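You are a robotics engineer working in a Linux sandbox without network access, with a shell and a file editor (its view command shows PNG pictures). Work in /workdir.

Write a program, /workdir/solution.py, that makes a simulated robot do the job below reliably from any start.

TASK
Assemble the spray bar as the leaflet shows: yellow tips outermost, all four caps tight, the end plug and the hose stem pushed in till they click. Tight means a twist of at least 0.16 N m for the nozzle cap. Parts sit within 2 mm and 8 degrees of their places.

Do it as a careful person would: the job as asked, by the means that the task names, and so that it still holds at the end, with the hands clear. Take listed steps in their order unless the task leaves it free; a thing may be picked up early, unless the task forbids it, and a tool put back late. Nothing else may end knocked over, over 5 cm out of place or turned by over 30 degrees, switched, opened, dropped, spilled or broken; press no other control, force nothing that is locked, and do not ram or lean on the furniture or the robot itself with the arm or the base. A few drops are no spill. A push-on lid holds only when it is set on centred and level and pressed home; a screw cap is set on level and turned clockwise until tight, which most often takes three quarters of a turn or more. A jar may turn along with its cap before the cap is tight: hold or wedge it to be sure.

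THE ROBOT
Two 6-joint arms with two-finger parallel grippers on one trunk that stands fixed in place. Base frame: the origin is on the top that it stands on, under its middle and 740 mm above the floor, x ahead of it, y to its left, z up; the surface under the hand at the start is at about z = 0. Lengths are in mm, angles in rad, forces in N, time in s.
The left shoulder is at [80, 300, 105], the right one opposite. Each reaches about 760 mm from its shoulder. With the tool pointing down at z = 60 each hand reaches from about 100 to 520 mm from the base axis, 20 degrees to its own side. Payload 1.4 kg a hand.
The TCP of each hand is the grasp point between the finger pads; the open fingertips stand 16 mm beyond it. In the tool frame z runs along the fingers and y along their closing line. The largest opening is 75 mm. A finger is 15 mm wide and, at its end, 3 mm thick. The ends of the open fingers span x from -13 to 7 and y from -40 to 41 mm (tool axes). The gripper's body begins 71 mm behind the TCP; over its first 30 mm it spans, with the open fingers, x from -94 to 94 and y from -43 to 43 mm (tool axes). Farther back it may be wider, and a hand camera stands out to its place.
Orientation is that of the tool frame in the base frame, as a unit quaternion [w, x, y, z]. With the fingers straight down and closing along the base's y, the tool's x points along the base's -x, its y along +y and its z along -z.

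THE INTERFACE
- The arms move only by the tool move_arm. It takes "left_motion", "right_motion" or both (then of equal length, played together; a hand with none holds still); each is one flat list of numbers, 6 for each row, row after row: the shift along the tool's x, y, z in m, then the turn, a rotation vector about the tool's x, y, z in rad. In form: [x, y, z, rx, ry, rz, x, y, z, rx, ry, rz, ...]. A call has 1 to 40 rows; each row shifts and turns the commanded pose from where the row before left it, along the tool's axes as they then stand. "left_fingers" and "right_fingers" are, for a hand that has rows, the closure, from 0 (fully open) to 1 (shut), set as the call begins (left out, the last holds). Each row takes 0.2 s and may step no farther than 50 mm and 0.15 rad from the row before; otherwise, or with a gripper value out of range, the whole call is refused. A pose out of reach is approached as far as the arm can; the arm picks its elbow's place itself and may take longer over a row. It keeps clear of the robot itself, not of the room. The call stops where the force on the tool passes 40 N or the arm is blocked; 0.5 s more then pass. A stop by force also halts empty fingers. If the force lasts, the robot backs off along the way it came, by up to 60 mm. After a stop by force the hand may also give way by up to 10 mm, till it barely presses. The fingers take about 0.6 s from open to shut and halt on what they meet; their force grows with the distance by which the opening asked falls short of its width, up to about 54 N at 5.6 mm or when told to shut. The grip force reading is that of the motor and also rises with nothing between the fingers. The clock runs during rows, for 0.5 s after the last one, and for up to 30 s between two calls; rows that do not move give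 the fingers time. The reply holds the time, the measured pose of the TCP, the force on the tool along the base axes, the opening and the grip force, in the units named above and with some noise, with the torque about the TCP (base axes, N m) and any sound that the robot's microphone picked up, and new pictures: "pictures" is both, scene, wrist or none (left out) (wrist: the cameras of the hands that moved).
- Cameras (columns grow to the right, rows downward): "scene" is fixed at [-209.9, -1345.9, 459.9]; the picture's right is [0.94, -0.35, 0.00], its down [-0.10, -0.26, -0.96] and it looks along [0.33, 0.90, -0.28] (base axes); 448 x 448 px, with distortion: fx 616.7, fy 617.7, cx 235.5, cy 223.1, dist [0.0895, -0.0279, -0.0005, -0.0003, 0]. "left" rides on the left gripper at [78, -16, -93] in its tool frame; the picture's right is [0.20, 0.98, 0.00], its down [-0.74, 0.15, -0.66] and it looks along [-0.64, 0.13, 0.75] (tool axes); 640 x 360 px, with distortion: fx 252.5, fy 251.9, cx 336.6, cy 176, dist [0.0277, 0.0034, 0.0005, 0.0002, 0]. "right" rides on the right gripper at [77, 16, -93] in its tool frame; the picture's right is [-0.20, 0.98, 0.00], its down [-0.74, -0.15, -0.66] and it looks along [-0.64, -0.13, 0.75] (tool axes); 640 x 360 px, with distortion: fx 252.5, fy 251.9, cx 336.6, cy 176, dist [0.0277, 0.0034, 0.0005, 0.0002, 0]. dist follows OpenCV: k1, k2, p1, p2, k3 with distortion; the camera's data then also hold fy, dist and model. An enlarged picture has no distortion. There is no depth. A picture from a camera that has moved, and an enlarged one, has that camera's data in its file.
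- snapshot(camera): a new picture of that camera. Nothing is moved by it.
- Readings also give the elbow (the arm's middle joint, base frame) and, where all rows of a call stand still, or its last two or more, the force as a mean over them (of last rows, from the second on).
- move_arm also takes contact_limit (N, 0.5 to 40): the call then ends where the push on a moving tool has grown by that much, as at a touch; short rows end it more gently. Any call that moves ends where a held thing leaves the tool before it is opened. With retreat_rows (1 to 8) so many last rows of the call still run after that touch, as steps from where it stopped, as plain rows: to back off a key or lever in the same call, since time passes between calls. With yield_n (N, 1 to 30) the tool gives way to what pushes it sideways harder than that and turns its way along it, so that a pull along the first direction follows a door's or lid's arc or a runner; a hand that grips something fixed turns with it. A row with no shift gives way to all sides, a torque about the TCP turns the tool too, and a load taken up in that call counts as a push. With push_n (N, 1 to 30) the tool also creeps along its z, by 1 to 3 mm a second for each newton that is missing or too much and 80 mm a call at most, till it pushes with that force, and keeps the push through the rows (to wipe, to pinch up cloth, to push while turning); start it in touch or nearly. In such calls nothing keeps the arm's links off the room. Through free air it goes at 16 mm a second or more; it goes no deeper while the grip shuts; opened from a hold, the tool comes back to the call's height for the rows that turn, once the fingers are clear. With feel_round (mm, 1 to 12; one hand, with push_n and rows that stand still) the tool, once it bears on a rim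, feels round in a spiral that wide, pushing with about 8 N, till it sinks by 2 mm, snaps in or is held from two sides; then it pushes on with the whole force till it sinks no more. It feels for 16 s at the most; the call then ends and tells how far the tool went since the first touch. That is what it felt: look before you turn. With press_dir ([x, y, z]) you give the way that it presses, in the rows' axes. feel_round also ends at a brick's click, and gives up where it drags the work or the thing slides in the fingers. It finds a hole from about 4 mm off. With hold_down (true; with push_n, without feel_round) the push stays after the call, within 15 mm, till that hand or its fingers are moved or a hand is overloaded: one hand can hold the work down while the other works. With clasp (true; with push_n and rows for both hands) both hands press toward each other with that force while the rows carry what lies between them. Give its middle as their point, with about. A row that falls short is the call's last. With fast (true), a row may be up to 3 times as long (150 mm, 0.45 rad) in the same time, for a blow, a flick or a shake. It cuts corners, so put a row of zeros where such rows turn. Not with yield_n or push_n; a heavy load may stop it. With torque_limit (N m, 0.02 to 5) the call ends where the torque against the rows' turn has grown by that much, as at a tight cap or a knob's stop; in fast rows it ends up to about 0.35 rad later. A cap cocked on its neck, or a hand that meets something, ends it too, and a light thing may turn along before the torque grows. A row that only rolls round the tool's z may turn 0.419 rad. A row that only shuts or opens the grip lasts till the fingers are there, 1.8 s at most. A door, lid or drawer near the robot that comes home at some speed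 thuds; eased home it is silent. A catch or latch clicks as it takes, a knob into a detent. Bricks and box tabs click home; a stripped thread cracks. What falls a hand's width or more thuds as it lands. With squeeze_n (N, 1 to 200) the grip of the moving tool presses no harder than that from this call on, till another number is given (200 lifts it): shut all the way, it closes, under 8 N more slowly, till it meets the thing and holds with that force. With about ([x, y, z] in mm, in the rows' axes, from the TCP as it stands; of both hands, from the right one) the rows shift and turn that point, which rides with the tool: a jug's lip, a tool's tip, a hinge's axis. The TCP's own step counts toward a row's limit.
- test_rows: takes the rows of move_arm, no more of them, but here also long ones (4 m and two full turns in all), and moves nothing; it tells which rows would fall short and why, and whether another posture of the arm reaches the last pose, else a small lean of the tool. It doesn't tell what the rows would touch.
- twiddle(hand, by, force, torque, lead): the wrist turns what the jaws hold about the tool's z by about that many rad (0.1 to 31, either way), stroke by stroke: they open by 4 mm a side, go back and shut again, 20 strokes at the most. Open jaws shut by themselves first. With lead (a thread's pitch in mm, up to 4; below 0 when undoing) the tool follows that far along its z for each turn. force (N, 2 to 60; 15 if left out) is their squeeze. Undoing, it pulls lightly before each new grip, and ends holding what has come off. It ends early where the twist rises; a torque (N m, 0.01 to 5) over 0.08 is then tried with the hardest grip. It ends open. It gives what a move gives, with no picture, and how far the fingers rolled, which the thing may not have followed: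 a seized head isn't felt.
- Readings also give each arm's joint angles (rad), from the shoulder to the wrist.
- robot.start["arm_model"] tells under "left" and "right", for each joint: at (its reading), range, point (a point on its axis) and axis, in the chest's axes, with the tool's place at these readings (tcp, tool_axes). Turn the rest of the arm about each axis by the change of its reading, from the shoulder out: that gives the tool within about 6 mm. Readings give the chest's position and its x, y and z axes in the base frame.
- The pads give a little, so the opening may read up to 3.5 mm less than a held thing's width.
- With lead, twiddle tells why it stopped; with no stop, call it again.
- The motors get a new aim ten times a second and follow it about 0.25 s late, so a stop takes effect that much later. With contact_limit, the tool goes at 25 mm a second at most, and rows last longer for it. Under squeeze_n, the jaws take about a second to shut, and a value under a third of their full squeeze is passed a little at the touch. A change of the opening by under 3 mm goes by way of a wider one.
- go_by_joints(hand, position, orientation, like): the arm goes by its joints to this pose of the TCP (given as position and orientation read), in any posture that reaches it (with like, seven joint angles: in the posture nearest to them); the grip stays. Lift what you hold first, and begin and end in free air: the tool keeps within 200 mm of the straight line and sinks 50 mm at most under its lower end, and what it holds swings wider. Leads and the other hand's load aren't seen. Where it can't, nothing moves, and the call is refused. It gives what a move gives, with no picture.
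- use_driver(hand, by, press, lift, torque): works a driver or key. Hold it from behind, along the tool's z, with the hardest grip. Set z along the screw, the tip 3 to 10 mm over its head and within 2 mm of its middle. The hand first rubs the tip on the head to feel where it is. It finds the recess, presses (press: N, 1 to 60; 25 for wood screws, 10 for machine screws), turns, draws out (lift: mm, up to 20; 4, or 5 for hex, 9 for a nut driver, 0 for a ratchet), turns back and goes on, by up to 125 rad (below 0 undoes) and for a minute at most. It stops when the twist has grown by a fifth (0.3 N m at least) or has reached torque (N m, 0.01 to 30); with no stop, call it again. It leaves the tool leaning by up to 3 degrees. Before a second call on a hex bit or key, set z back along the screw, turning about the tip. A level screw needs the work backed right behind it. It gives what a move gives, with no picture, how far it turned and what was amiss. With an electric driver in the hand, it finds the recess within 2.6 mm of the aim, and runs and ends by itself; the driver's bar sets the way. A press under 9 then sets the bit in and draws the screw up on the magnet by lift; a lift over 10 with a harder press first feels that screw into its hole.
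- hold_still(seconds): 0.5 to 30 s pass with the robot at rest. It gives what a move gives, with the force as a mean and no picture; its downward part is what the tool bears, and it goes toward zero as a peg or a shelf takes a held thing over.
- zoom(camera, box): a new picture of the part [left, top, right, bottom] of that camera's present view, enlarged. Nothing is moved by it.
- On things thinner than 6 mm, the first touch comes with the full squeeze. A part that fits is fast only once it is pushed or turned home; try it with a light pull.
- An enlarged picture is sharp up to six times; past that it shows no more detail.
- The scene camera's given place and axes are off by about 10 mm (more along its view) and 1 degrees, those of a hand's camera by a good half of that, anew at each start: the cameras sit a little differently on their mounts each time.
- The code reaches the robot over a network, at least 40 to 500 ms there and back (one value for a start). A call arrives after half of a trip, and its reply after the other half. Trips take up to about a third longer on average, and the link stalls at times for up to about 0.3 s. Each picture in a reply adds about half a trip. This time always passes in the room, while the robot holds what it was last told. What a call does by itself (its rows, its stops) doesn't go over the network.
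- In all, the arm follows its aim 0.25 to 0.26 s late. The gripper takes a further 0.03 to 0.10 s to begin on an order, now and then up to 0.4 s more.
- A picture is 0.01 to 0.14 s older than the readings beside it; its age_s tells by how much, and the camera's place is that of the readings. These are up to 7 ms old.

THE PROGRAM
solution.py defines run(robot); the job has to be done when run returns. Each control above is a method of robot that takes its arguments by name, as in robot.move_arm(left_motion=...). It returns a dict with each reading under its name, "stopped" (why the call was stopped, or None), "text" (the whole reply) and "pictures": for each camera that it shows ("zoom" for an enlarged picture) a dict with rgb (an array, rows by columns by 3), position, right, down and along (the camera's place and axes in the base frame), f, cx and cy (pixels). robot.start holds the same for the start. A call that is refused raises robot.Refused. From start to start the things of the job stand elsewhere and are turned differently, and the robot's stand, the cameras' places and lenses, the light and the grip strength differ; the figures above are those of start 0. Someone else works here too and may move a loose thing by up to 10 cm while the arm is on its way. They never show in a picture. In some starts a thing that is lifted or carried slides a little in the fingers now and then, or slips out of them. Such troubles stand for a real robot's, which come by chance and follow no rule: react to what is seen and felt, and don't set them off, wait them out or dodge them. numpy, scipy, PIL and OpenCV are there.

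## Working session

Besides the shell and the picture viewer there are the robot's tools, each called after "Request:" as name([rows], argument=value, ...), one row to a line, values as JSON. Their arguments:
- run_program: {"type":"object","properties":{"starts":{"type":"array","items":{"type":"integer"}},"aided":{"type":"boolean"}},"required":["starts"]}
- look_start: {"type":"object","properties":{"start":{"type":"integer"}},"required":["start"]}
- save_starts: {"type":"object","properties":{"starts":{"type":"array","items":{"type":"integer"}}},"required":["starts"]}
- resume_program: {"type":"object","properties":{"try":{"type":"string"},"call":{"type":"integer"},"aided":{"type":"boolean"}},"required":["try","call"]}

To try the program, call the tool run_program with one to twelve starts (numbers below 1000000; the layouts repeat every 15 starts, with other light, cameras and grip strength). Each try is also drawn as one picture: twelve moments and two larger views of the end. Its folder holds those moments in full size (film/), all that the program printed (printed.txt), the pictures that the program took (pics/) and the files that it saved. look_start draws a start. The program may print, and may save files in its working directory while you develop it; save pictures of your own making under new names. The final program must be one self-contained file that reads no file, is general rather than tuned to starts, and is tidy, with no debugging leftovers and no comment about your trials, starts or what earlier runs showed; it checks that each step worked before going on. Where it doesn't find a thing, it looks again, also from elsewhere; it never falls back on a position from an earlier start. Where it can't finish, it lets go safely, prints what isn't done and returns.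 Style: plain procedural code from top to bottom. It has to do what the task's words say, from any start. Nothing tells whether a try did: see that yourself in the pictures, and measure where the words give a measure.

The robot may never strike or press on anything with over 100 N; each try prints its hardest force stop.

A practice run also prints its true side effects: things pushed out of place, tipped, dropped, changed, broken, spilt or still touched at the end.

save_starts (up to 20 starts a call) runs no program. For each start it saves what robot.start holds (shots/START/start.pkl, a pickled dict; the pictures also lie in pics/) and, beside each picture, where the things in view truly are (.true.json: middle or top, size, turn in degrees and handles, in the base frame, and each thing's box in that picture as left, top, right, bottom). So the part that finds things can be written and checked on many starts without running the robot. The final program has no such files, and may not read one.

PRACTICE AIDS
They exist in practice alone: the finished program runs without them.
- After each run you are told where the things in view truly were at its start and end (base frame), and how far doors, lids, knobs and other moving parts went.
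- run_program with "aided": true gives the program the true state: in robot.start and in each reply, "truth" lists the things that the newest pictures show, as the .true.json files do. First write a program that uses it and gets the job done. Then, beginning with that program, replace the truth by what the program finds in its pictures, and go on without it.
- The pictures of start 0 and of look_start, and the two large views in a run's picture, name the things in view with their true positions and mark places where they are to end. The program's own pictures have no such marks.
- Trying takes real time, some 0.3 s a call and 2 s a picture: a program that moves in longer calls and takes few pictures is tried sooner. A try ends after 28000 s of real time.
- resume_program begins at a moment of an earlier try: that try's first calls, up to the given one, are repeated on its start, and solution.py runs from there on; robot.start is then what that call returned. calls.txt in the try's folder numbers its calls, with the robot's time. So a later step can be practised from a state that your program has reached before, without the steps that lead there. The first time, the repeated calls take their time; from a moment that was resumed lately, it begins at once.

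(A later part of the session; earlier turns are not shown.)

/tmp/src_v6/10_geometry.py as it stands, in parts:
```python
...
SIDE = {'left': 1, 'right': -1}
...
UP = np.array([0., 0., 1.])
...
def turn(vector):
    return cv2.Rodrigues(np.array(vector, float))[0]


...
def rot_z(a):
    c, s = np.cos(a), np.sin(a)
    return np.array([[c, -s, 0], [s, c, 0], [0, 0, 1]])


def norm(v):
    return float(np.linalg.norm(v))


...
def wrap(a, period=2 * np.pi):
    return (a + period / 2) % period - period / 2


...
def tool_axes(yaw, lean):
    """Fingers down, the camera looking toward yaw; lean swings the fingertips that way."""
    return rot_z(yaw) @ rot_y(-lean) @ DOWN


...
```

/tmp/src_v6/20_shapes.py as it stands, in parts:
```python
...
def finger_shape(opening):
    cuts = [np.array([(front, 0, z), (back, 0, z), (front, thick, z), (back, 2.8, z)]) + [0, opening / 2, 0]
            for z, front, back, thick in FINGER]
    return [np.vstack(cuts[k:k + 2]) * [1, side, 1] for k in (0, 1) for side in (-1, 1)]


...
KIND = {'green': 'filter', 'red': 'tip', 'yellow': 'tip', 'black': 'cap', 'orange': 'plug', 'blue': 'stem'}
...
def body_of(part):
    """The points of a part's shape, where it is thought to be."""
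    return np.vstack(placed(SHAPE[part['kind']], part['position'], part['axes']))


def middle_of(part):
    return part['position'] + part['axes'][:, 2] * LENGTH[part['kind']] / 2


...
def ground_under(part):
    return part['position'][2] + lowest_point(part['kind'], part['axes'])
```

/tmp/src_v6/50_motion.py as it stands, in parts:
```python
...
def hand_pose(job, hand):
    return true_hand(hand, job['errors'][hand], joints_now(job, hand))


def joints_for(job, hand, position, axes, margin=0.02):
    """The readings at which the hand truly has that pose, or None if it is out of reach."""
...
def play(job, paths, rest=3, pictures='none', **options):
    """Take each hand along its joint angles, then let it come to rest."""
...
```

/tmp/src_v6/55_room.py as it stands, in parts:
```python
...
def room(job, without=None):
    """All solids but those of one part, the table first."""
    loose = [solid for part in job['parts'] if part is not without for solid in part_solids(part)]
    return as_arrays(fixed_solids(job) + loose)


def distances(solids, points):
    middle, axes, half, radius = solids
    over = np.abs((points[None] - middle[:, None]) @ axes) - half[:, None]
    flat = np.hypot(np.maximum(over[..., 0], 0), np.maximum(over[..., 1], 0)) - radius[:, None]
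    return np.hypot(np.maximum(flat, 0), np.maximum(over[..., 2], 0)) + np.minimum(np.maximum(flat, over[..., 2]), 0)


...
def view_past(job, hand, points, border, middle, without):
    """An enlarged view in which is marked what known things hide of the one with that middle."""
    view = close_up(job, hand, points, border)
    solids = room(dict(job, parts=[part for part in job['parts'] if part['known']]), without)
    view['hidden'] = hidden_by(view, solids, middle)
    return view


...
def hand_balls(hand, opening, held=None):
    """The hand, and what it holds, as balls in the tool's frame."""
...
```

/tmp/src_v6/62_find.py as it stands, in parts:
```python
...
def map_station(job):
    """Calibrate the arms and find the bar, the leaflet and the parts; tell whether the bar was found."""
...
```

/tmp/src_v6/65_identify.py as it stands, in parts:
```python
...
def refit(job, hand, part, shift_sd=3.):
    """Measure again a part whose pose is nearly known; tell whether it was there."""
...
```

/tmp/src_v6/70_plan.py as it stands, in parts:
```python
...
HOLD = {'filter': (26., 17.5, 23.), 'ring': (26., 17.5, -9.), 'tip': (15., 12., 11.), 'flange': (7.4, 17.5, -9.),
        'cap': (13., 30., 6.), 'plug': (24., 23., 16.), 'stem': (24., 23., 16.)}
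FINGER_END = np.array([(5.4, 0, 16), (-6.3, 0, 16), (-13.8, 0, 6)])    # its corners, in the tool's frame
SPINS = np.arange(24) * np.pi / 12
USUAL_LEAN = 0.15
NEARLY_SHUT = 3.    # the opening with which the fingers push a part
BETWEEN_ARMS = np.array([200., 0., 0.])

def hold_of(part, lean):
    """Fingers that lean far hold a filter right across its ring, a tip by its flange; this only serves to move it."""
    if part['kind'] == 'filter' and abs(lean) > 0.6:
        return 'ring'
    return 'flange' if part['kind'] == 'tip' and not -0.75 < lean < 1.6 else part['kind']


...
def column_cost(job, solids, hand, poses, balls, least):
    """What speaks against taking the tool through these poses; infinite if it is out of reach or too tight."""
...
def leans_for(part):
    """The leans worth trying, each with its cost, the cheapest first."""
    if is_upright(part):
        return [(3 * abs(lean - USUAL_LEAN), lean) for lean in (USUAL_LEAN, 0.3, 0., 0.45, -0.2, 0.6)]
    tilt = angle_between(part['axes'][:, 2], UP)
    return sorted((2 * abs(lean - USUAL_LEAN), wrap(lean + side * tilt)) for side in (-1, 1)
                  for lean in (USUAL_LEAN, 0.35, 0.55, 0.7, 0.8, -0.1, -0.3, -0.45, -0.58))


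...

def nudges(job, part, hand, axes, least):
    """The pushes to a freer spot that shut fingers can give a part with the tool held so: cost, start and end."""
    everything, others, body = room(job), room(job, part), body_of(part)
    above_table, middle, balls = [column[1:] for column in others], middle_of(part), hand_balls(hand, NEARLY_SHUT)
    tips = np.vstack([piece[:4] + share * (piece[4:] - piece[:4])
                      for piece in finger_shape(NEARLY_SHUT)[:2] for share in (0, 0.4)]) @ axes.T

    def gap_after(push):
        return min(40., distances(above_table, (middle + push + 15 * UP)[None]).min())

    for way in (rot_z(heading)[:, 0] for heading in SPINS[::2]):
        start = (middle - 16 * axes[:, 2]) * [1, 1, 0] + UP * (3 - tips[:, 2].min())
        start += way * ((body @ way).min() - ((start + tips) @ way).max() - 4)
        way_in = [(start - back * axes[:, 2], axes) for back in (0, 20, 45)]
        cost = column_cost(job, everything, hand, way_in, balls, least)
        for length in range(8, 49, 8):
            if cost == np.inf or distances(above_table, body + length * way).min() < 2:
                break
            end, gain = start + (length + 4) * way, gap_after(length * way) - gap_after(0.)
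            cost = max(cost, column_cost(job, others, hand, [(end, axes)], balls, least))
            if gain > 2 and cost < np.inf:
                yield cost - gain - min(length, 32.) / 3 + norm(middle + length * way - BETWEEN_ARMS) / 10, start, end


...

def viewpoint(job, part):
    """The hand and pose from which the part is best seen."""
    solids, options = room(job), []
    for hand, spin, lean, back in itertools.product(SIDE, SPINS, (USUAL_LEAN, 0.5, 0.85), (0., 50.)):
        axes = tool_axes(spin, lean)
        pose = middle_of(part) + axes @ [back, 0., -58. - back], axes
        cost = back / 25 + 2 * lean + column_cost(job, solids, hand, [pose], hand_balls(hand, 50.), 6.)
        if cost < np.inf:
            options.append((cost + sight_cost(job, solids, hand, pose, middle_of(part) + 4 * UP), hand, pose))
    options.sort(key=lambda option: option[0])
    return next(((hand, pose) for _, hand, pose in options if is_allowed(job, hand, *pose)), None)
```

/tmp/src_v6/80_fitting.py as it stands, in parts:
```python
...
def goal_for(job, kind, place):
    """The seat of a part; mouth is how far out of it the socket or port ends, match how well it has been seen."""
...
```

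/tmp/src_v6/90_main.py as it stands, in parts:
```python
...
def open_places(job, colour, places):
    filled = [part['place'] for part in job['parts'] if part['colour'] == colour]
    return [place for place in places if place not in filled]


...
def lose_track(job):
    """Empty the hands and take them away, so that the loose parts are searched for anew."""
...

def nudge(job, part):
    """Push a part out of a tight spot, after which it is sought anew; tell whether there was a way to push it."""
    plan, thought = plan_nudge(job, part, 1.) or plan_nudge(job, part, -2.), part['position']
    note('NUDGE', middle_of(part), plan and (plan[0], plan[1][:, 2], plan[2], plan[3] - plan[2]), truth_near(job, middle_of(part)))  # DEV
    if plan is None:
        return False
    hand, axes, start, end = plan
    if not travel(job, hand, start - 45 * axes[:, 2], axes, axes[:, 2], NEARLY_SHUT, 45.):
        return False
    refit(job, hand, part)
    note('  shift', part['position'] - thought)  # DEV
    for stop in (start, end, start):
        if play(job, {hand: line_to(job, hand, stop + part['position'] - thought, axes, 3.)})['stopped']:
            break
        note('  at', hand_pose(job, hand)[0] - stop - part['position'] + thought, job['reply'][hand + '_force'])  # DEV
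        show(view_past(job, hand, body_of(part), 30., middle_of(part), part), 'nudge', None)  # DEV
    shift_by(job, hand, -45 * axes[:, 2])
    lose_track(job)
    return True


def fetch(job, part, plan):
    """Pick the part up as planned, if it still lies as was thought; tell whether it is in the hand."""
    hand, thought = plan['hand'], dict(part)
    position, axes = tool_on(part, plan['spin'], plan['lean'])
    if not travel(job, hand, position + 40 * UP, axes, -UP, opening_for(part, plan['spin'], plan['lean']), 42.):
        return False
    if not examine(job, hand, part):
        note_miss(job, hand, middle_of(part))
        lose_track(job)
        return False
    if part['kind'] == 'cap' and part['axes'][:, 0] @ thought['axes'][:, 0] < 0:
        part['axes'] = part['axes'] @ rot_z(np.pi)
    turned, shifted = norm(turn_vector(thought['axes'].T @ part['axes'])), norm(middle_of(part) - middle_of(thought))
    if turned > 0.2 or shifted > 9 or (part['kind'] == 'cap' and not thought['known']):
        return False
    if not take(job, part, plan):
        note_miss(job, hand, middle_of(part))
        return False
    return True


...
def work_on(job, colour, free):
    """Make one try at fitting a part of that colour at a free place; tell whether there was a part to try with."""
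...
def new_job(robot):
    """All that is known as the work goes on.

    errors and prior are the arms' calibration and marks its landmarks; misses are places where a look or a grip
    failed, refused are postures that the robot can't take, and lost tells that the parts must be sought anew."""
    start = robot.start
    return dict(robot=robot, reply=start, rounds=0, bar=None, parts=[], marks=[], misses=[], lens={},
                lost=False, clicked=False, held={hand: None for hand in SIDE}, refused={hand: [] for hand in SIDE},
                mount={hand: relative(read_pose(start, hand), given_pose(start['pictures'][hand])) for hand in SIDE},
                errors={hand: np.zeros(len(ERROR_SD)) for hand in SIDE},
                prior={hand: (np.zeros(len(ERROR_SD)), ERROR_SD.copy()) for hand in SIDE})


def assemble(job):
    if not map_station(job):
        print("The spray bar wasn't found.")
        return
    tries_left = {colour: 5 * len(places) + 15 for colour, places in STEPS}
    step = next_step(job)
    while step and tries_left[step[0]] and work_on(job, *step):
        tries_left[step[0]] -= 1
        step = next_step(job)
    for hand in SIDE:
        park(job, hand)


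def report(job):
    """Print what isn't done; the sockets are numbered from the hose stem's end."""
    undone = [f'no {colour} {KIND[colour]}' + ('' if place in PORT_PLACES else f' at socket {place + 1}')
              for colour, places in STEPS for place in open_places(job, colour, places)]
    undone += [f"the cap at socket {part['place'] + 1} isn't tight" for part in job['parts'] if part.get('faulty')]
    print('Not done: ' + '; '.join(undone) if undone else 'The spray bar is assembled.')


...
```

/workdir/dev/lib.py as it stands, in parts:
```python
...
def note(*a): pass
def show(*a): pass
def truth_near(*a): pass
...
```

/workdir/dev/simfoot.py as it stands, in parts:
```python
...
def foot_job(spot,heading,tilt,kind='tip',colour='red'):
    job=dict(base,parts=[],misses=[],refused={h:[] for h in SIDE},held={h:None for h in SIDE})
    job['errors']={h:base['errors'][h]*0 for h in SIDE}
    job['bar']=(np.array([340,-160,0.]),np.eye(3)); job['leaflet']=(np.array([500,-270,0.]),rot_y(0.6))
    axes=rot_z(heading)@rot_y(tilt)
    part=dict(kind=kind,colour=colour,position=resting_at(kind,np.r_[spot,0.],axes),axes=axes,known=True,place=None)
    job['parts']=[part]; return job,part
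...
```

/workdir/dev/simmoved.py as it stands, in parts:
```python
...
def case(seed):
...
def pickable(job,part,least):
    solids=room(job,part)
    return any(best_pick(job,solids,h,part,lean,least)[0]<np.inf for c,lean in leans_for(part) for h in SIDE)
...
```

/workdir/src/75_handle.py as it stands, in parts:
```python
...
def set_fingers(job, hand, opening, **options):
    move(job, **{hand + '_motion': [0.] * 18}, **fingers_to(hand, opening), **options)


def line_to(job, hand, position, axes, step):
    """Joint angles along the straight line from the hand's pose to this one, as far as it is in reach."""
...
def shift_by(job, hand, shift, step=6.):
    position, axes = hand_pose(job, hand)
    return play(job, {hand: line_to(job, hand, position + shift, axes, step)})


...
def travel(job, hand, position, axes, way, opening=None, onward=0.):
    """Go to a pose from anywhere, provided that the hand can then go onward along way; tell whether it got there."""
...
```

```bash
cd /workdir && grep -n "squeeze" src/*.py | cut -c1-150; python - <<'E'
import re
p='src/70_plan.py'; t=open(p).read()
a=t.index('def nudges('); b=t.index('def viewpoint(')
t=t[:a]+'''def straddling(part, axes):
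    """The opening and the tool's position with which the fingers, held so, stand on both sides of the part."""
    widest = part['position'] + HOLD[hold_of(part, np.pi)][0] * part['axes'][:, 2]
    position = widest - 8 * axes[:, 2]
    low = (FINGER_END @ axes.T + position)[:, 2].min() - max(0., ground_under(part))
    return 2 * np.abs((body_of(part) - widest) @ axes[:, 1]).max() + 12, position + max(0., 1.5 - low) * UP


def behind(part, axes, way):
    """The opening and the tool's position with which the fingers, held so, stand ready to push the part that way."""
    tips = np.vstack([piece[:4] + share * (piece[4:] - piece[:4])
                      for piece in finger_shape(NEARLY_SHUT)[:2] for share in (0, 0.4)]) @ axes.T
    position = (middle_of(part) - 16 * axes[:, 2]) * [1, 1, 0] + UP * (3 - tips[:, 2].min())
    return NEARLY_SHUT, position + way * ((body_of(part) @ way).min() - ((position + tips) @ way).max() - 4)


def nudges(job, part, hand, axes, drags, least):
    """The plans by which the tool, held so, drags or else pushes a part to a freer spot."""
    everything, others, body = room(job), room(job, part), body_of(part)
    above_table, middle = [column[1:] for column in others], middle_of(part)

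    def gap_after(shift):
        return min(40., distances(above_table, (middle + shift + 15 * UP)[None]).min())

    for way in (rot_z(heading)[:, 0] for heading in SPINS[::2]):
        opening, start = straddling(part, axes) if drags else behind(part, axes, way)
        way_in, balls = [(start - back * axes[:, 2], axes) for back in (0, 20, 45)], hand_balls(hand, opening)
        cost = column_cost(job, everything, hand, way_in, balls, least)
        for length in range(8, 49, 8):
            if cost == np.inf or distances(above_table, body + length * way + 4 * UP * drags).min() < 2:
                break
            end, gain = start + length * way + 4 * (UP if drags else way), gap_after(length * way) - gap_after(0.)
            cost = max(cost, column_cost(job, others, hand, [(end, axes)], balls, least))
            merit = gain + min(length, 32.) / 3 - norm(middle + length * way - BETWEEN_ARMS) / 10 - opening / 4
            if gain > 2 and cost < np.inf:
                yield dict(cost=cost - merit, hand=hand, axes=axes, opening=opening, start=start, end=end)


def plan_nudge(job, part, drags, least):
    """The plan that best frees a part from a tight spot, or None."""
    tilts = [np.eye(3)] + [turn(angle * rot_z(heading)[:, 0]) for angle in (0.45, 0.85) for heading in SPINS[::3]]
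    attitudes = ([tool_axes(spin, lean) for spin in SPINS for lean in (0., 0.4, -0.4, 0.7, -0.7)] if drags
                 else [tilt @ tool_axes(spin, 0.) for spin in SPINS[::2] for tilt in tilts])
    plans = []
    for hand, axes in itertools.product(SIDE, attitudes):
        if joints_for(job, hand, middle_of(part), axes) is not None:
            found = sorted(nudges(job, part, hand, axes, drags, least), key=lambda plan: plan['cost'])
            plans += found[:1] if drags else found
    plans.sort(key=lambda plan: plan['cost'])
    return next((plan for plan in plans if is_allowed(job, plan['hand'], plan['start'], plan['axes'])), None)


'''+t[b:]
open(p,'w').write(t)
p='src/90_main.py'; t=open(p).read()
a=t.index('def nudge('); b=t.index('def fetch(')
t=t[:a]+'''def nudge(job, part):
    """Drag or push a part out of a tight spot, after which it is sought anew; tell whether there was a way to."""
    plans = (plan_nudge(job, part, drags, least) for least in (1., -2.) for drags in (True, False))
    plan, thought = next(filter(None, plans), None), part['position']
    note('NUDGE', middle_of(part), plan and (plan['hand'], plan['opening'], plan['axes'][:, 2], plan['start'], plan['end'] - plan['start']), truth_near(job, middle_of(part)))  # DEV
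    if plan is None:
        return False
    hand, axes, opening = plan['hand'], plan['axes'], plan['opening']
    if not travel(job, hand, plan['start'] - 45 * axes[:, 2], axes, axes[:, 2], opening, 45.):
        return False
    refit(job, hand, part)
    note('  shift', part['position'] - thought)  # DEV
    start, end = (plan[stop] + part['position'] - thought for stop in ('start', 'end'))
    for stop in (start, end, start) if opening == NEARLY_SHUT else (start, end):
        stopped = play(job, {hand: line_to(job, hand, stop, axes, 3.)})['stopped']
        note('  at', hand_pose(job, hand)[0] - stop, job['reply'][hand + '_force'], job['reply'][hand + '_width'])  # DEV
        show(view_past(job, hand, body_of(part), 30., middle_of(part), part), 'nudge', None)  # DEV
        if opening > NEARLY_SHUT:
            set_fingers(job, hand, 0. if stop is start and not stopped else opening, squeeze_n=15)
        if stopped:
            break
    shift_by(job, hand, -45 * axes[:, 2])
    lose_track(job)
    return True


'''+t[b:]
open(p,'w').write(t)
E
cat > dev/x_foot2.py <<'E'

_new_job=new_job
def new_job(robot):
    robot.start=robot.move_arm(left_motion=[0.]*6,right_motion=[0.]*6,pictures='wrist'); return _new_job(robot)
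def main(job):
    note('mapped',map_station(job),[(p['colour'],middle_of(p).round()) for p in job['parts']])
    for colour,places in (('green',(0,1,2,3)),('yellow',(0,3)),('red',(1,))):
        for pl in places:
            g=goal_for(job,KIND[colour],pl); job['parts'].append(dict(kind=KIND[colour],colour=colour,position=g['position'],axes=g['axes'],known=True,place=pl))
    for _ in range(9):
        if not open_places(job,'red',(1,2)): break
        work_on(job,'red',[2])
    report(job)
E
cat > /tmp/t.py <<'E'
import sys
__name__='x'
exec(open('/workdir/dev/simfoot.py').read().split("if __name__=='__main__':\n    job")[0])
job,part=foot_job((111,-240),-1.9,0.8)
seen=[]
def is_allowed(job,hand,p,a): seen.append((hand,p.round(),a[:,2].round(2),a[:,0].round(2))); return False
for least in (1.,-2.):
    seen.clear(); t=time.time(); plan_nudge(job,part,True,least); print(least,time.time()-t,len(seen))
    for s in seen: print(*s)
E
python /tmp/t.py; dev/build.sh dev/x_foot2.py; sed -n '/^def map_station/,/^def /p' src/62_find.py
```

```text
src/75_handle.py:91:def close_on(job, hand, part, squeeze):
src/75_handle.py:93:    set_fingers(job, hand, 0, squeeze_n=squeeze)
1.0 1.6575610637664795 1
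right [ 115. -238.   19.] [-0.39  0.   -0.92] [-0.92  0.    0.39]
-2.0 1.8366243839263916 4
right [ 115. -238.   19.] [-0.39  0.   -0.92] [-0.92  0.    0.39]
right [ 112. -233.   18.] [-0.   -0.64 -0.76] [-0.   -0.76  0.64]
right [ 114. -233.   18.] [-0.32 -0.56 -0.76] [-0.38 -0.66  0.64]
right [ 113. -233.   18.] [-0.17 -0.62 -0.76] [-0.2  -0.74  0.64]
2369 lines
def map_station(job):
    """Calibrate the arms and find the bar, the leaflet and the parts; tell whether the bar was found."""
    views = []
    for _ in range(3):
        views += look_round(job)
        calibrate(job, views)
        job['bar'] = find_bar(job)
        if job['bar']:
            job['leaflet'] = find_leaflet(job, views)
            search(job, views)
            return True
    return False
```

```bash
cd /workdir && python - <<'E'
p='src/70_plan.py'; t=open(p).read()
t=t.replace('''USUAL_LEAN = 0.15
''','''USUAL_LEAN = 0.15
LEANS = (USUAL_LEAN, 0.35, 0.55, 0.7, 0.8, -0.1, -0.3, -0.45, -0.58)    # those that keep the hand off the table
''')
t=t.replace('''    return sorted((2 * abs(lean - USUAL_LEAN), wrap(lean + side * tilt)) for side in (-1, 1)
                  for lean in (USUAL_LEAN, 0.35, 0.55, 0.7, 0.8, -0.1, -0.3, -0.45, -0.58))
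''','''    return sorted((2 * abs(lean - USUAL_LEAN), wrap(lean + side * tilt)) for side in (-1, 1) for lean in LEANS)
''')
t=t.replace("for lean in (0., 0.4, -0.4, 0.7, -0.7)] if drags","for lean in LEANS] if drags")
t=t.replace('''    def gap_after(shift):
        return min(40., distances(above_table, (middle + shift + 15 * UP)[None]).min())
''','''    def room_after(shift):
        from_robot = min(norm((middle + shift - foot)[:2]) for foot in (np.zeros(3), *map(arm_foot, SIDE)))
        return min(40., distances(above_table, (middle + shift + 15 * UP)[None]).min()) + min(150., from_robot) / 2
''')
t=t.replace("gap_after(length * way) - gap_after(0.)","room_after(length * way) - room_after(0.)")
open(p,'w').write(t)
E
python /tmp/t.py; dev/build.sh dev/x_foot2.py
```

```text
1.0 2.590714693069458 3
right [ 115. -238.   19.] [-0.43  0.   -0.9 ] [-0.9   0.    0.43]
right [ 116. -237.   18.] [-0.53 -0.14 -0.84] [-0.81 -0.22  0.55]
right [ 116. -236.   18.] [-0.47 -0.27 -0.84] [-0.72 -0.42  0.55]
-2.0 3.0663540363311768 12
right [ 115. -238.   19.] [-0.43  0.   -0.9 ] [-0.9   0.    0.43]
right [ 115. -237.   19.] [-0.42 -0.11 -0.9 ] [-0.87 -0.23  0.43]
right [ 112. -234.   18.] [-0.   -0.55 -0.84] [-0.   -0.84  0.55]
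right [ 111. -234.   18.] [ 0.14 -0.53 -0.84] [ 0.22 -0.81  0.55]
right [ 115. -239.   19.] [-0.42  0.11 -0.9 ] [-0.87  0.23  0.43]
right [ 114. -238.   19.] [-0.3   0.   -0.96] [-0.96  0.    0.3 ]
right [ 114. -234.   18.] [-0.27 -0.47 -0.84] [-0.42 -0.72  0.55]
right [ 113. -234.   18.] [-0.14 -0.53 -0.84] [-0.22 -0.81  0.55]
left [ 116. -236.   18.] [-0.47 -0.27 -0.84] [-0.72 -0.42  0.55]
right [ 115. -235.   18.] [-0.39 -0.39 -0.84] [-0.59 -0.59  0.55]
right [ 116. -237.   18.] [-0.53 -0.14 -0.84] [-0.81 -0.22  0.55]
right [ 116. -236.   18.] [-0.47 -0.27 -0.84] [-0.72 -0.42  0.55]
2370 lines
```

Request:
resume_program(try="072_start272", call=182, aided=true)

```text
start 272: the program ran to its end; ended at 1016 s after 190 calls; force stops 0; side effects: none; picture: runs/075_start272/film.png
truly, at the start (base frame, mm): tip filter middle [286.0, 68.0, 15.0], turned 149.0 degrees; spray tip middle [338.0, -462.0, 11.0], turned 30.0 degrees; tip filter middle [167.0, -126.0, 15.0], turned 161.0 degrees; spray tip middle [151.0, -210.0, 11.0], turned -129.0 degrees; tip filter middle [368.0, 144.0, 15.0], turned -34.0 degrees; spray tip middle [138.0, -254.0, 11.0], turned -58.0 degrees; tip filter middle [270.0, -250.0, 15.0], turned -134.0 degrees; spray tip middle [280.0, -86.0, 11.0], turned -69.0 degrees; nozzle cap middle [275.0, -142.0, 11.0], turned 82.0 degrees; nozzle cap middle [101.0, -502.0, 11.0], turned -12.0 degrees; nozzle cap middle [269.0, -342.0, 11.0], turned 139.0 degrees; end plug middle [403.0, 8.0, 10.0], turned -105.0 degrees; hose stem middle [332.0, -389.0, 10.0], turned 118.0 degrees; spray bar leaflet middle [566.0, -284.0, 133.0], turned -86.0 degrees
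truly, at the end (base frame, mm): tip filter middle [340.0, -121.0, 69.0], turned 165.0 degrees; spray tip middle [340.0, -276.0, 89.0], turned -165.0 degrees; tip filter middle [340.0, -199.0, 69.0], turned 12.0 degrees; spray tip middle [128.0, -97.0, 9.0], turned 133.0 degrees; tip filter middle [340.0, -43.0, 69.0], turned -48.0 degrees; spray tip middle [340.0, -198.0, 89.0], turned -132.0 degrees; tip filter middle [340.0, -277.0, 69.0], turned 151.0 degrees; spray tip middle [340.0, -43.0, 89.0], turned -113.0 degrees; nozzle cap middle [71.0, -137.0, 11.0], turned -46.0 degrees; nozzle cap middle [275.0, -142.0, 11.0], turned 82.0 degrees; nozzle cap middle [101.0, -502.0, 11.0], turned -12.0 degrees; nozzle cap middle [269.0, -342.0, 11.0], turned 139.0 degrees; end plug middle [403.0, 8.0, 10.0], turned -105.0 degrees; hose stem middle [332.0, -389.0, 10.0], turned 118.0 degrees
Not done: no red tip at socket 3; no black cap at socket 1; no black cap at socket 2; no black cap at socket 3; no black cap at socket 4; no orange plug; no blue stem
```

```bash
cd /workdir && cp /tmp/final_v6.py solution.py; cat runs/075*/printed.txt; cat runs/075*/notes.txt | cut -c1-260
```

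```text
Not done: no red tip at socket 3; no black cap at socket 1; no black cap at socket 2; no black cap at socket 3; no black cap at socket 4; no orange plug; no blue stem
41 green 4 []
41 yellow 2 []
41 red 2 [(array([ 118., -247.,   12.]), 12)]
41 black 4 [(array([ 106., -503.,   11.]), 9.9), (array([ 276., -143.,   11.]), 9.9), (array([  74., -139.,   11.]), 9.5), (array([ 274., -341.,   11.]), 9.1), (array([320., -55.,  11.]), 3.7)]
41 orange 1 [(array([403.,  14.,  12.]), 9)]
41 blue 1 [(array([ 334., -386.,   11.]), 21)]
61 green 4 []
61 yellow 2 []
61 red 2 [(array([ 118., -247.,   14.]), 21)]
61 black 4 [(array([ 106., -503.,   11.]), 10.0), (array([ 276., -143.,   11.]), 9.9), (array([  74., -139.,   11.]), 9.6), (array([ 274., -341.,   11.]), 9.2), (array([322., -55.,  11.]), 3.4)]
61 orange 1 [(array([403.,  13.,  12.]), 17)]
61 blue 1 [(array([ 335., -386.,   10.]), 32)]
81 green 4 []
81 yellow 2 []
81 red 2 [(array([ 118., -247.,   13.]), 27)]
81 black 4 [(array([ 106., -503.,   11.]), 9.9), (array([ 276., -143.,   11.]), 9.9), (array([  74., -139.,   11.]), 9.5), (array([ 274., -341.,   11.]), 9.1), (array([322., -55.,  11.]), 3.4)]
81 orange 1 [(array([403.,  14.,  12.]), 23)]
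81 blue 1 [(array([ 335., -386.,   11.]), 42)]
81 mapped True [('red', array([ 118., -247.,   10.])), ('black', array([ 106., -503.,   11.])), ('black', array([ 276., -143.,   11.])), ('black', array([  74., -139.,   11.])), ('black', array([ 274., -341.,   11.])), ('orange', array([403.,  14.,  12.])), ('
81 PLAN red [ 118.  -247.4    0. ] [0. 0. 1.] None 0.6
82 REFUSED [ 129.3 -205.3   48.8] [-1.3  0.5  1.7  0.2  1.9  0.3]
82 PLAN red [ 118.  -247.4    0. ] [0. 0. 1.] None 0.6
85 REFUSED [ 131.9 -223.3   61.4] [-1.4  0.8  0.9  1.   1.9  0.6]
85 PLAN red [ 118.  -247.4    0. ] [0. 0. 1.] None 0.6
89  examined (array([ 119.4, -243.9,   10.8]), array([-0.5, -0.5,  0.7]), 0.94) [('ay tip', [116, -247, 9], 46)]
102 PLAN red [ 119.4 -243.9   10.8] [-0.5 -0.5  0.7] None 3.4
106  examined (array([ 119.8, -244.6,   10.7]), array([-0.5, -0.5,  0.7]), 1.0) [('ay tip', [116, -247, 9], 46)]
106 PLAN red [ 119.8 -244.6   10.7] [-0.5 -0.5  0.7] None 2.4
112 NUDGE [ 114.9 -249.9   18.3] ('left', 29.573147797855, array([-0.5, -0.3, -0.8]), array([ 120.2, -246.2,   27.2]), array([24. , 41.6,  4. ])) [('ay tip', [116, -247, 9], 46)]
115   shift [-3.5  0.9  0.6]
116   at [1.6 0.9 0.4] [2.0, -3.7, 1.7] 29.3
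119   at [-6.6 -5.4  0.4] [-0.5, -5.3, -0.8] 15.5
122 LOST None
143 green 0 []
143 yellow 0 []
143 red 1 [(array([ 129., -212.,   12.]), 7)]
143 black 4 [(array([ 104., -503.,   11.]), 10.0), (array([ 278., -143.,   11.]), 9.7), (array([ 274., -341.,   11.]), 9.3), (array([  74., -137.,   11.]), 9.3), (array([322., -53.,  11.]), 3.9)]
143 orange 1 [(array([403.,  14.,  12.]), 3)]
143 blue 1 [(array([ 334., -386.,   11.]), 11)]
144 PLAN red [ 129.3 -212.3    0. ] [0. 0. 1.] (3.8, 'left', 4.19, 0.6, 2, array([ 342.5, -121.6,   78. ])) 0.4
145 REFUSED [ 131.5 -208.4   68.1] [-1.3  0.7  1.3  0.7  2.   0.6]
146 PLAN red [ 129.3 -212.3    0. ] [0. 0. 1.] (4.3, 'left', 4.45, 0.6, 2, array([ 342.5, -121.6,   78. ])) 0.4
147 REFUSED [ 130.4 -207.9   68.1] [-1.4  0.6  1.4  0.5  1.8  0.4]
148 PLAN red [ 129.3 -212.3    0. ] [0. 0. 1.] (4.3, 'left', 3.93, 0.6, 2, array([ 342.5, -121.6,   78. ])) 0.4
152  examined (array([ 131.8, -210.5,    8.7]), array([-0.6, -0.4,  0.7]), 0.96) [('ay tip', [128, -212, 9], 46)]
175 PLAN red [ 131.8 -210.5    8.7] [-0.6 -0.4  0.7] (4.2, 'right', 3.4, -1.23, None, array([ 133.8, -106.5,    1.9])) 9.8
178  examined (array([ 135. , -207.9,    6.3]), array([-0.6, -0.4,  0.7]), 1.0) [('ay tip', [128, -212, 9], 46)]
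180   pick miss [-0.  -0.4 -0.5]
182   at grip [ 0.3  0.2 -1.5]
183   gripped 16.4 26.7 [ 5.7 -0.   9.5]
190 laid down [ 133.2 -104.2    5.1] [-0.4  0.6  0.7]
```

```bash
cd /workdir && cmp solution.py /tmp/final_v6.py && echo "solution = v6"; python - <<'E'
import glob,cv2,numpy as np
F=sorted(glob.glob('/workdir/runs/075*/dbg_*.jpg')); print([f.split('/')[-1] for f in F])
I=[cv2.resize(cv2.imread(f),(400,225)) for f in F][:12]
I+=[np.zeros_like(I[0])]*(-len(I)%4)
cv2.imwrite('/tmp/m.png',np.vstack([np.hstack(I[k:k+4]) for k in range(0,len(I),4)]))
E
sed -n '/^def straddling/,/^def viewpoint/p' src/70_plan.py; sed -n '/^def nudge/,/^def fetch/p' src/90_main.py
```

```text
solution = v6
['dbg_001_089_examine.jpg', 'dbg_002_106_examine.jpg', 'dbg_003_115_refit.jpg', 'dbg_004_117_nudge.jpg', 'dbg_005_120_nudge.jpg', 'dbg_006_152_examine.jpg', 'dbg_007_178_examine.jpg', 'dbg_008_180_refit.jpg', 'dbg_009_182_refit.jpg']
def straddling(part, axes):
    """The opening and the tool's position with which the fingers, held so, stand on both sides of the part."""
    widest = part['position'] + HOLD[hold_of(part, np.pi)][0] * part['axes'][:, 2]
    position = widest - 8 * axes[:, 2]
    low = (FINGER_END @ axes.T + position)[:, 2].min() - max(0., ground_under(part))
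    return 2 * np.abs((body_of(part) - widest) @ axes[:, 1]).max() + 12, position + max(0., 1.5 - low) * UP


def behind(part, axes, way):
    """The opening and the tool's position with which the fingers, held so, stand ready to push the part that way."""
    tips = np.vstack([piece[:4] + share * (piece[4:] - piece[:4])
                      for piece in finger_shape(NEARLY_SHUT)[:2] for share in (0, 0.4)]) @ axes.T
    position = (middle_of(part) - 16 * axes[:, 2]) * [1, 1, 0] + UP * (3 - tips[:, 2].min())
    return NEARLY_SHUT, position + way * ((body_of(part) @ way).min() - ((position + tips) @ way).max() - 4)


def nudges(job, part, hand, axes, drags, least):
    """The plans by which the tool, held so, drags or else pushes a part to a freer spot."""
    everything, others, body = room(job), room(job, part), body_of(part)
    above_table, middle = [column[1:] for column in others], middle_of(part)

    def room_after(shift):
        from_robot = min(norm((middle + shift - foot)[:2]) for foot in (np.zeros(3), *map(arm_foot, SIDE)))
        return min(40., distances(above_table, (middle + shift + 15 * UP)[None]).min()) + min(150., from_robot) / 2

    for way in (rot_z(heading)[:, 0] for heading in SPINS[::2]):
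        opening, start = straddling(part, axes) if drags else behind(part, axes, way)
        way_in, balls = [(start - back * axes[:, 2], axes) for back in (0, 20, 45)], hand_balls(hand, opening)
        cost = column_cost(job, everything, hand, way_in, balls, least)
        for length in range(8, 49, 8):
            if cost == np.inf or distances(above_table, body + length * way + 4 * UP * drags).min() < 2:
                break
            end, gain = start + length * way + 4 * (UP if drags else way), room_after(length * way) - room_after(0.)
            cost = max(cost, column_cost(job, others, hand, [(end, axes)], balls, least))
            merit = gain + min(length, 32.) / 3 - norm(middle + length * way - BETWEEN_ARMS) / 10 - opening / 4
            if gain > 2 and cost < np.inf:
                yield dict(cost=cost - merit, hand=hand, axes=axes, opening=opening, start=start, end=end)


def plan_nudge(job, part, drags, least):
    """The plan that best frees a part from a tight spot, or None."""
    tilts = [np.eye(3)] + [turn(angle * rot_z(heading)[:, 0]) for angle in (0.45, 0.85) for heading in SPINS[::3]]
    attitudes = ([tool_axes(spin, lean) for spin in SPINS for lean in LEANS] if drags
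                 else [tilt @ tool_axes(spin, 0.) for spin in SPINS[::2] for tilt in tilts])
    plans = []
    for hand, axes in itertools.product(SIDE, attitudes):
        if joints_for(job, hand, middle_of(part), axes) is not None:
            found = sorted(nudges(job, part, hand, axes, drags, least), key=lambda plan: plan['cost'])
            plans += found[:1] if drags else found
    plans.sort(key=lambda plan: plan['cost'])
    return next((plan for plan in plans if is_allowed(job, plan['hand'], plan['start'], plan['axes'])), None)


def viewpoint(job, part):
def nudge(job, part):
    """Drag or push a part out of a tight spot, after which it is sought anew; tell whether there was a way to."""
    plans = (plan_nudge(job, part, drags, least) for least in (1., -2.) for drags in (True, False))
    plan, thought = next(filter(None, plans), None), part['position']
    note('NUDGE', middle_of(part), plan and (plan['hand'], plan['opening'], plan['axes'][:, 2], plan['start'], plan['end'] - plan['start']), truth_near(job, middle_of(part)))  # DEV
    if plan is None:
        return False
    hand, axes, opening = plan['hand'], plan['axes'], plan['opening']
    if not travel(job, hand, plan['start'] - 45 * axes[:, 2], axes, axes[:, 2], opening, 45.):
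        return False
    refit(job, hand, part)
    note('  shift', part['position'] - thought)  # DEV
    start, end = (plan[stop] + part['position'] - thought for stop in ('start', 'end'))
    for stop in (start, end, start) if opening == NEARLY_SHUT else (start, end):
        stopped = play(job, {hand: line_to(job, hand, stop, axes, 3.)})['stopped']
        note('  at', hand_pose(job, hand)[0] - stop, job['reply'][hand + '_force'], job['reply'][hand + '_width'])  # DEV
        show(view_past(job, hand, body_of(part), 30., middle_of(part), part), 'nudge', None)  # DEV
        if opening > NEARLY_SHUT:
            set_fingers(job, hand, 0. if stop is start and not stopped else opening, squeeze_n=15)
        if stopped:
            break
    shift_by(job, hand, -45 * axes[:, 2])
    lose_track(job)
    return True


def fetch(job, part, plan):
```

View /tmp/m.png

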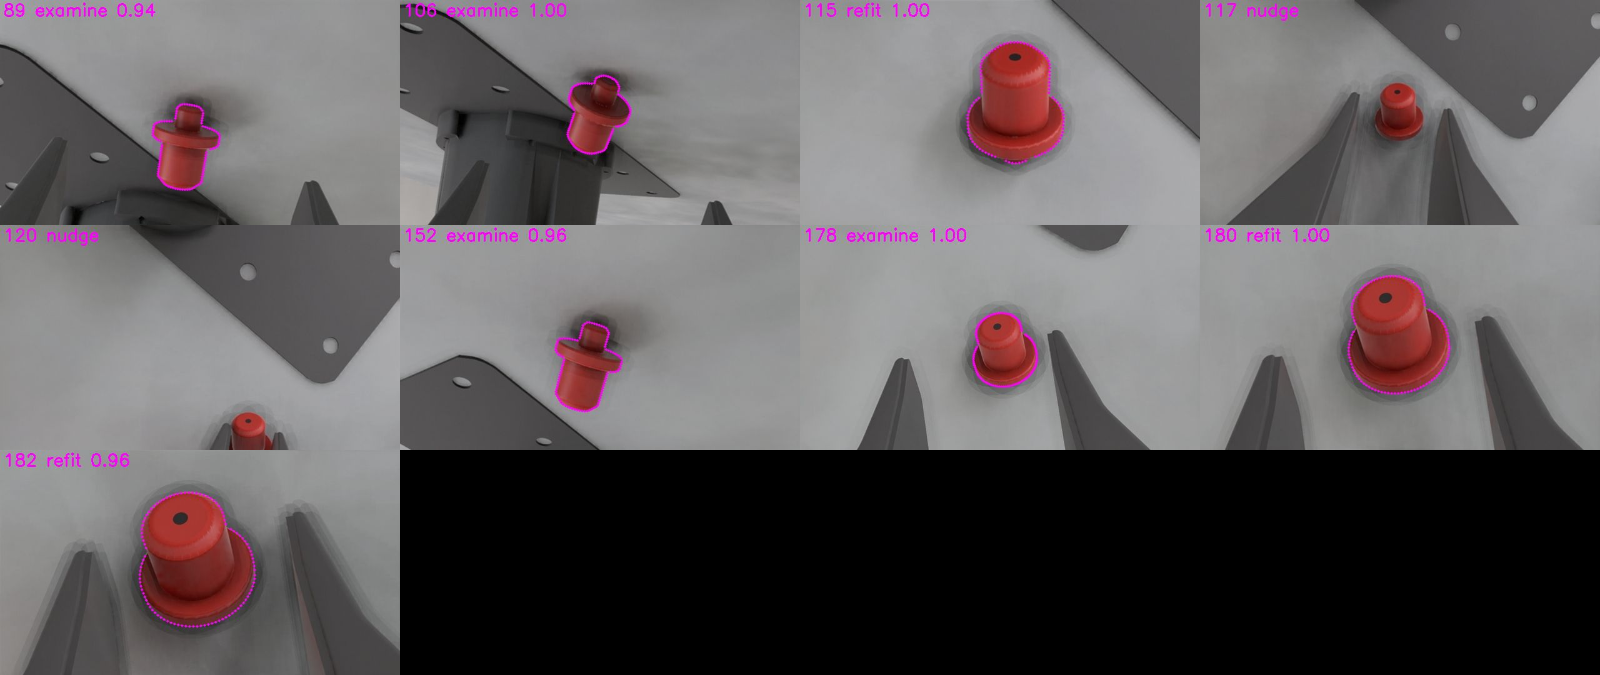

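```bash
cd /workdir && python - <<'E'
p='src/90_main.py'; t=open(p).read()
t=t.replace('''    """Drag or push a part out of a tight spot, after which it is sought anew; tell whether there was a way to."""
    plans = (plan_nudge(job, part, drags, least) for least in (1., -2.) for drags in (True, False))
''','''    """Drag or push a part out of a tight spot, after which it is sought anew; tell whether there was a way to.

    Drags and pushes take turns at being the first choice."""
    job['drags'] = not job['drags']
    plans = (plan_nudge(job, part, drags, least) for least in (1., -2.) for drags in (job['drags'], not job['drags']))
''')
t=t.replace("marks=[], misses=[], lens={},\n","marks=[], misses=[], lens={}, drags=False,\n")
t=t.replace("5 * len(places) + 15","5 * len(places) + 20")
open(p,'w').write(t)
E
cat > dev/simnudge.py <<'E'
import sys
exec(open('/workdir/dev/simmoved.py').read().split("if __name__=='__main__':\n  for")[0])
for seed in range(int(sys.argv[1]),int(sys.argv[2])):
    job,part,gap=case(seed)
    if pickable(job,part,0.): continue
    out=[]
    for drags in (True,False):
        t=time.time(); plan=plan_nudge(job,part,drags,1.) or plan_nudge(job,part,drags,-2.); t=round(time.time()-t,1)
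        if not plan: out.append(('none',t)); continue
        d=(plan['end']-plan['start'])*[1,1,0]; old=part['position']; part['position']=old+d*(1-4/norm(d))
        out.append((plan['hand'],round(plan['opening']),d[:2].round().tolist(),t,pickable(job,part,0.))); part['position']=old
    print(seed,part['kind'],middle_of(part)[:2].round(),out,flush=True)
E
nproc; for k in 0 1 2 3; do OMP_NUM_THREADS=1 timeout 80 python dev/simnudge.py $((k*200)) $((k*200+200)) > /tmp/sn$k.txt 2>&1 & done; wait; cat /tmp/sn?.txt
dev/build.sh; awk 'length>120' solution.py; grep -nE "DEV|note\(|show\(|truth" solution.py; python -m pyflakes solution.py 2>/dev/null; diff /tmp/final_v6.py solution.py | grep -c '^[<>]'
```

```text
2
56 plug [348. 308.] [('left', 61, [0.0, 48.0], 6.3, True), ('left', 3, [24.0, -14.0], 5.6, True)]
89 tip [338. 202.] [('left', 40, [0.0, 48.0], 7.9, True), ('left', 3, [-52.0, 0.0], 13.2, True)]
97 tip [ 277. -197.] [('right', 34, [42.0, 24.0], 8.2, True), ('right', 3, [22.0, 38.0], 8.9, True)]
208 stem [336. 171.] [('left', 62, [-42.0, -24.0], 10.3, True), ('right', 3, [17.0, -10.0], 8.5, False)]
217 tip [327. 394.] [('none', 12.1), ('left', 3, [0.0, 44.0], 9.6, True)]
223 tip [182. 340.] [('left', 40, [-20.0, 35.0], 14.3, True), ('left', 3, [0.0, 52.0], 6.3, False)]
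501 tip [414. 380.] [('left', 40, [0.0, 32.0], 9.4, True), ('left', 3, [52.0, 0.0], 4.8, True)]
564 filter [179. 327.] [('left', 64, [0.0, 48.0], 6.5, True), ('left', 3, [0.0, 52.0], 7.0, True)]
580 cap [ 327. -173.] [('none', 14.7), ('right', 3, [0.0, 52.0], 14.6, True)]
722 filter [357. 150.] [('left', 53, [32.0, 0.0], 11.1, True), ('left', 3, [-22.0, 38.0], 9.7, True)]
729 tip [345. -47.] [('right', 29, [0.0, -48.0], 9.4, True), ('right', 3, [31.0, 18.0], 8.6, True)]
787 tip [ 369. -423.] [('right', 35, [42.0, 24.0], 12.3, True), ('right', 3, [22.0, -38.0], 9.5, True)]
2285 lines
86
```

```bash
cd /workdir && cp solution.py /tmp/final_v7.py && rm -rf /tmp/src_v7 && cp -r src /tmp/src_v7
```

```text
(no output)
```

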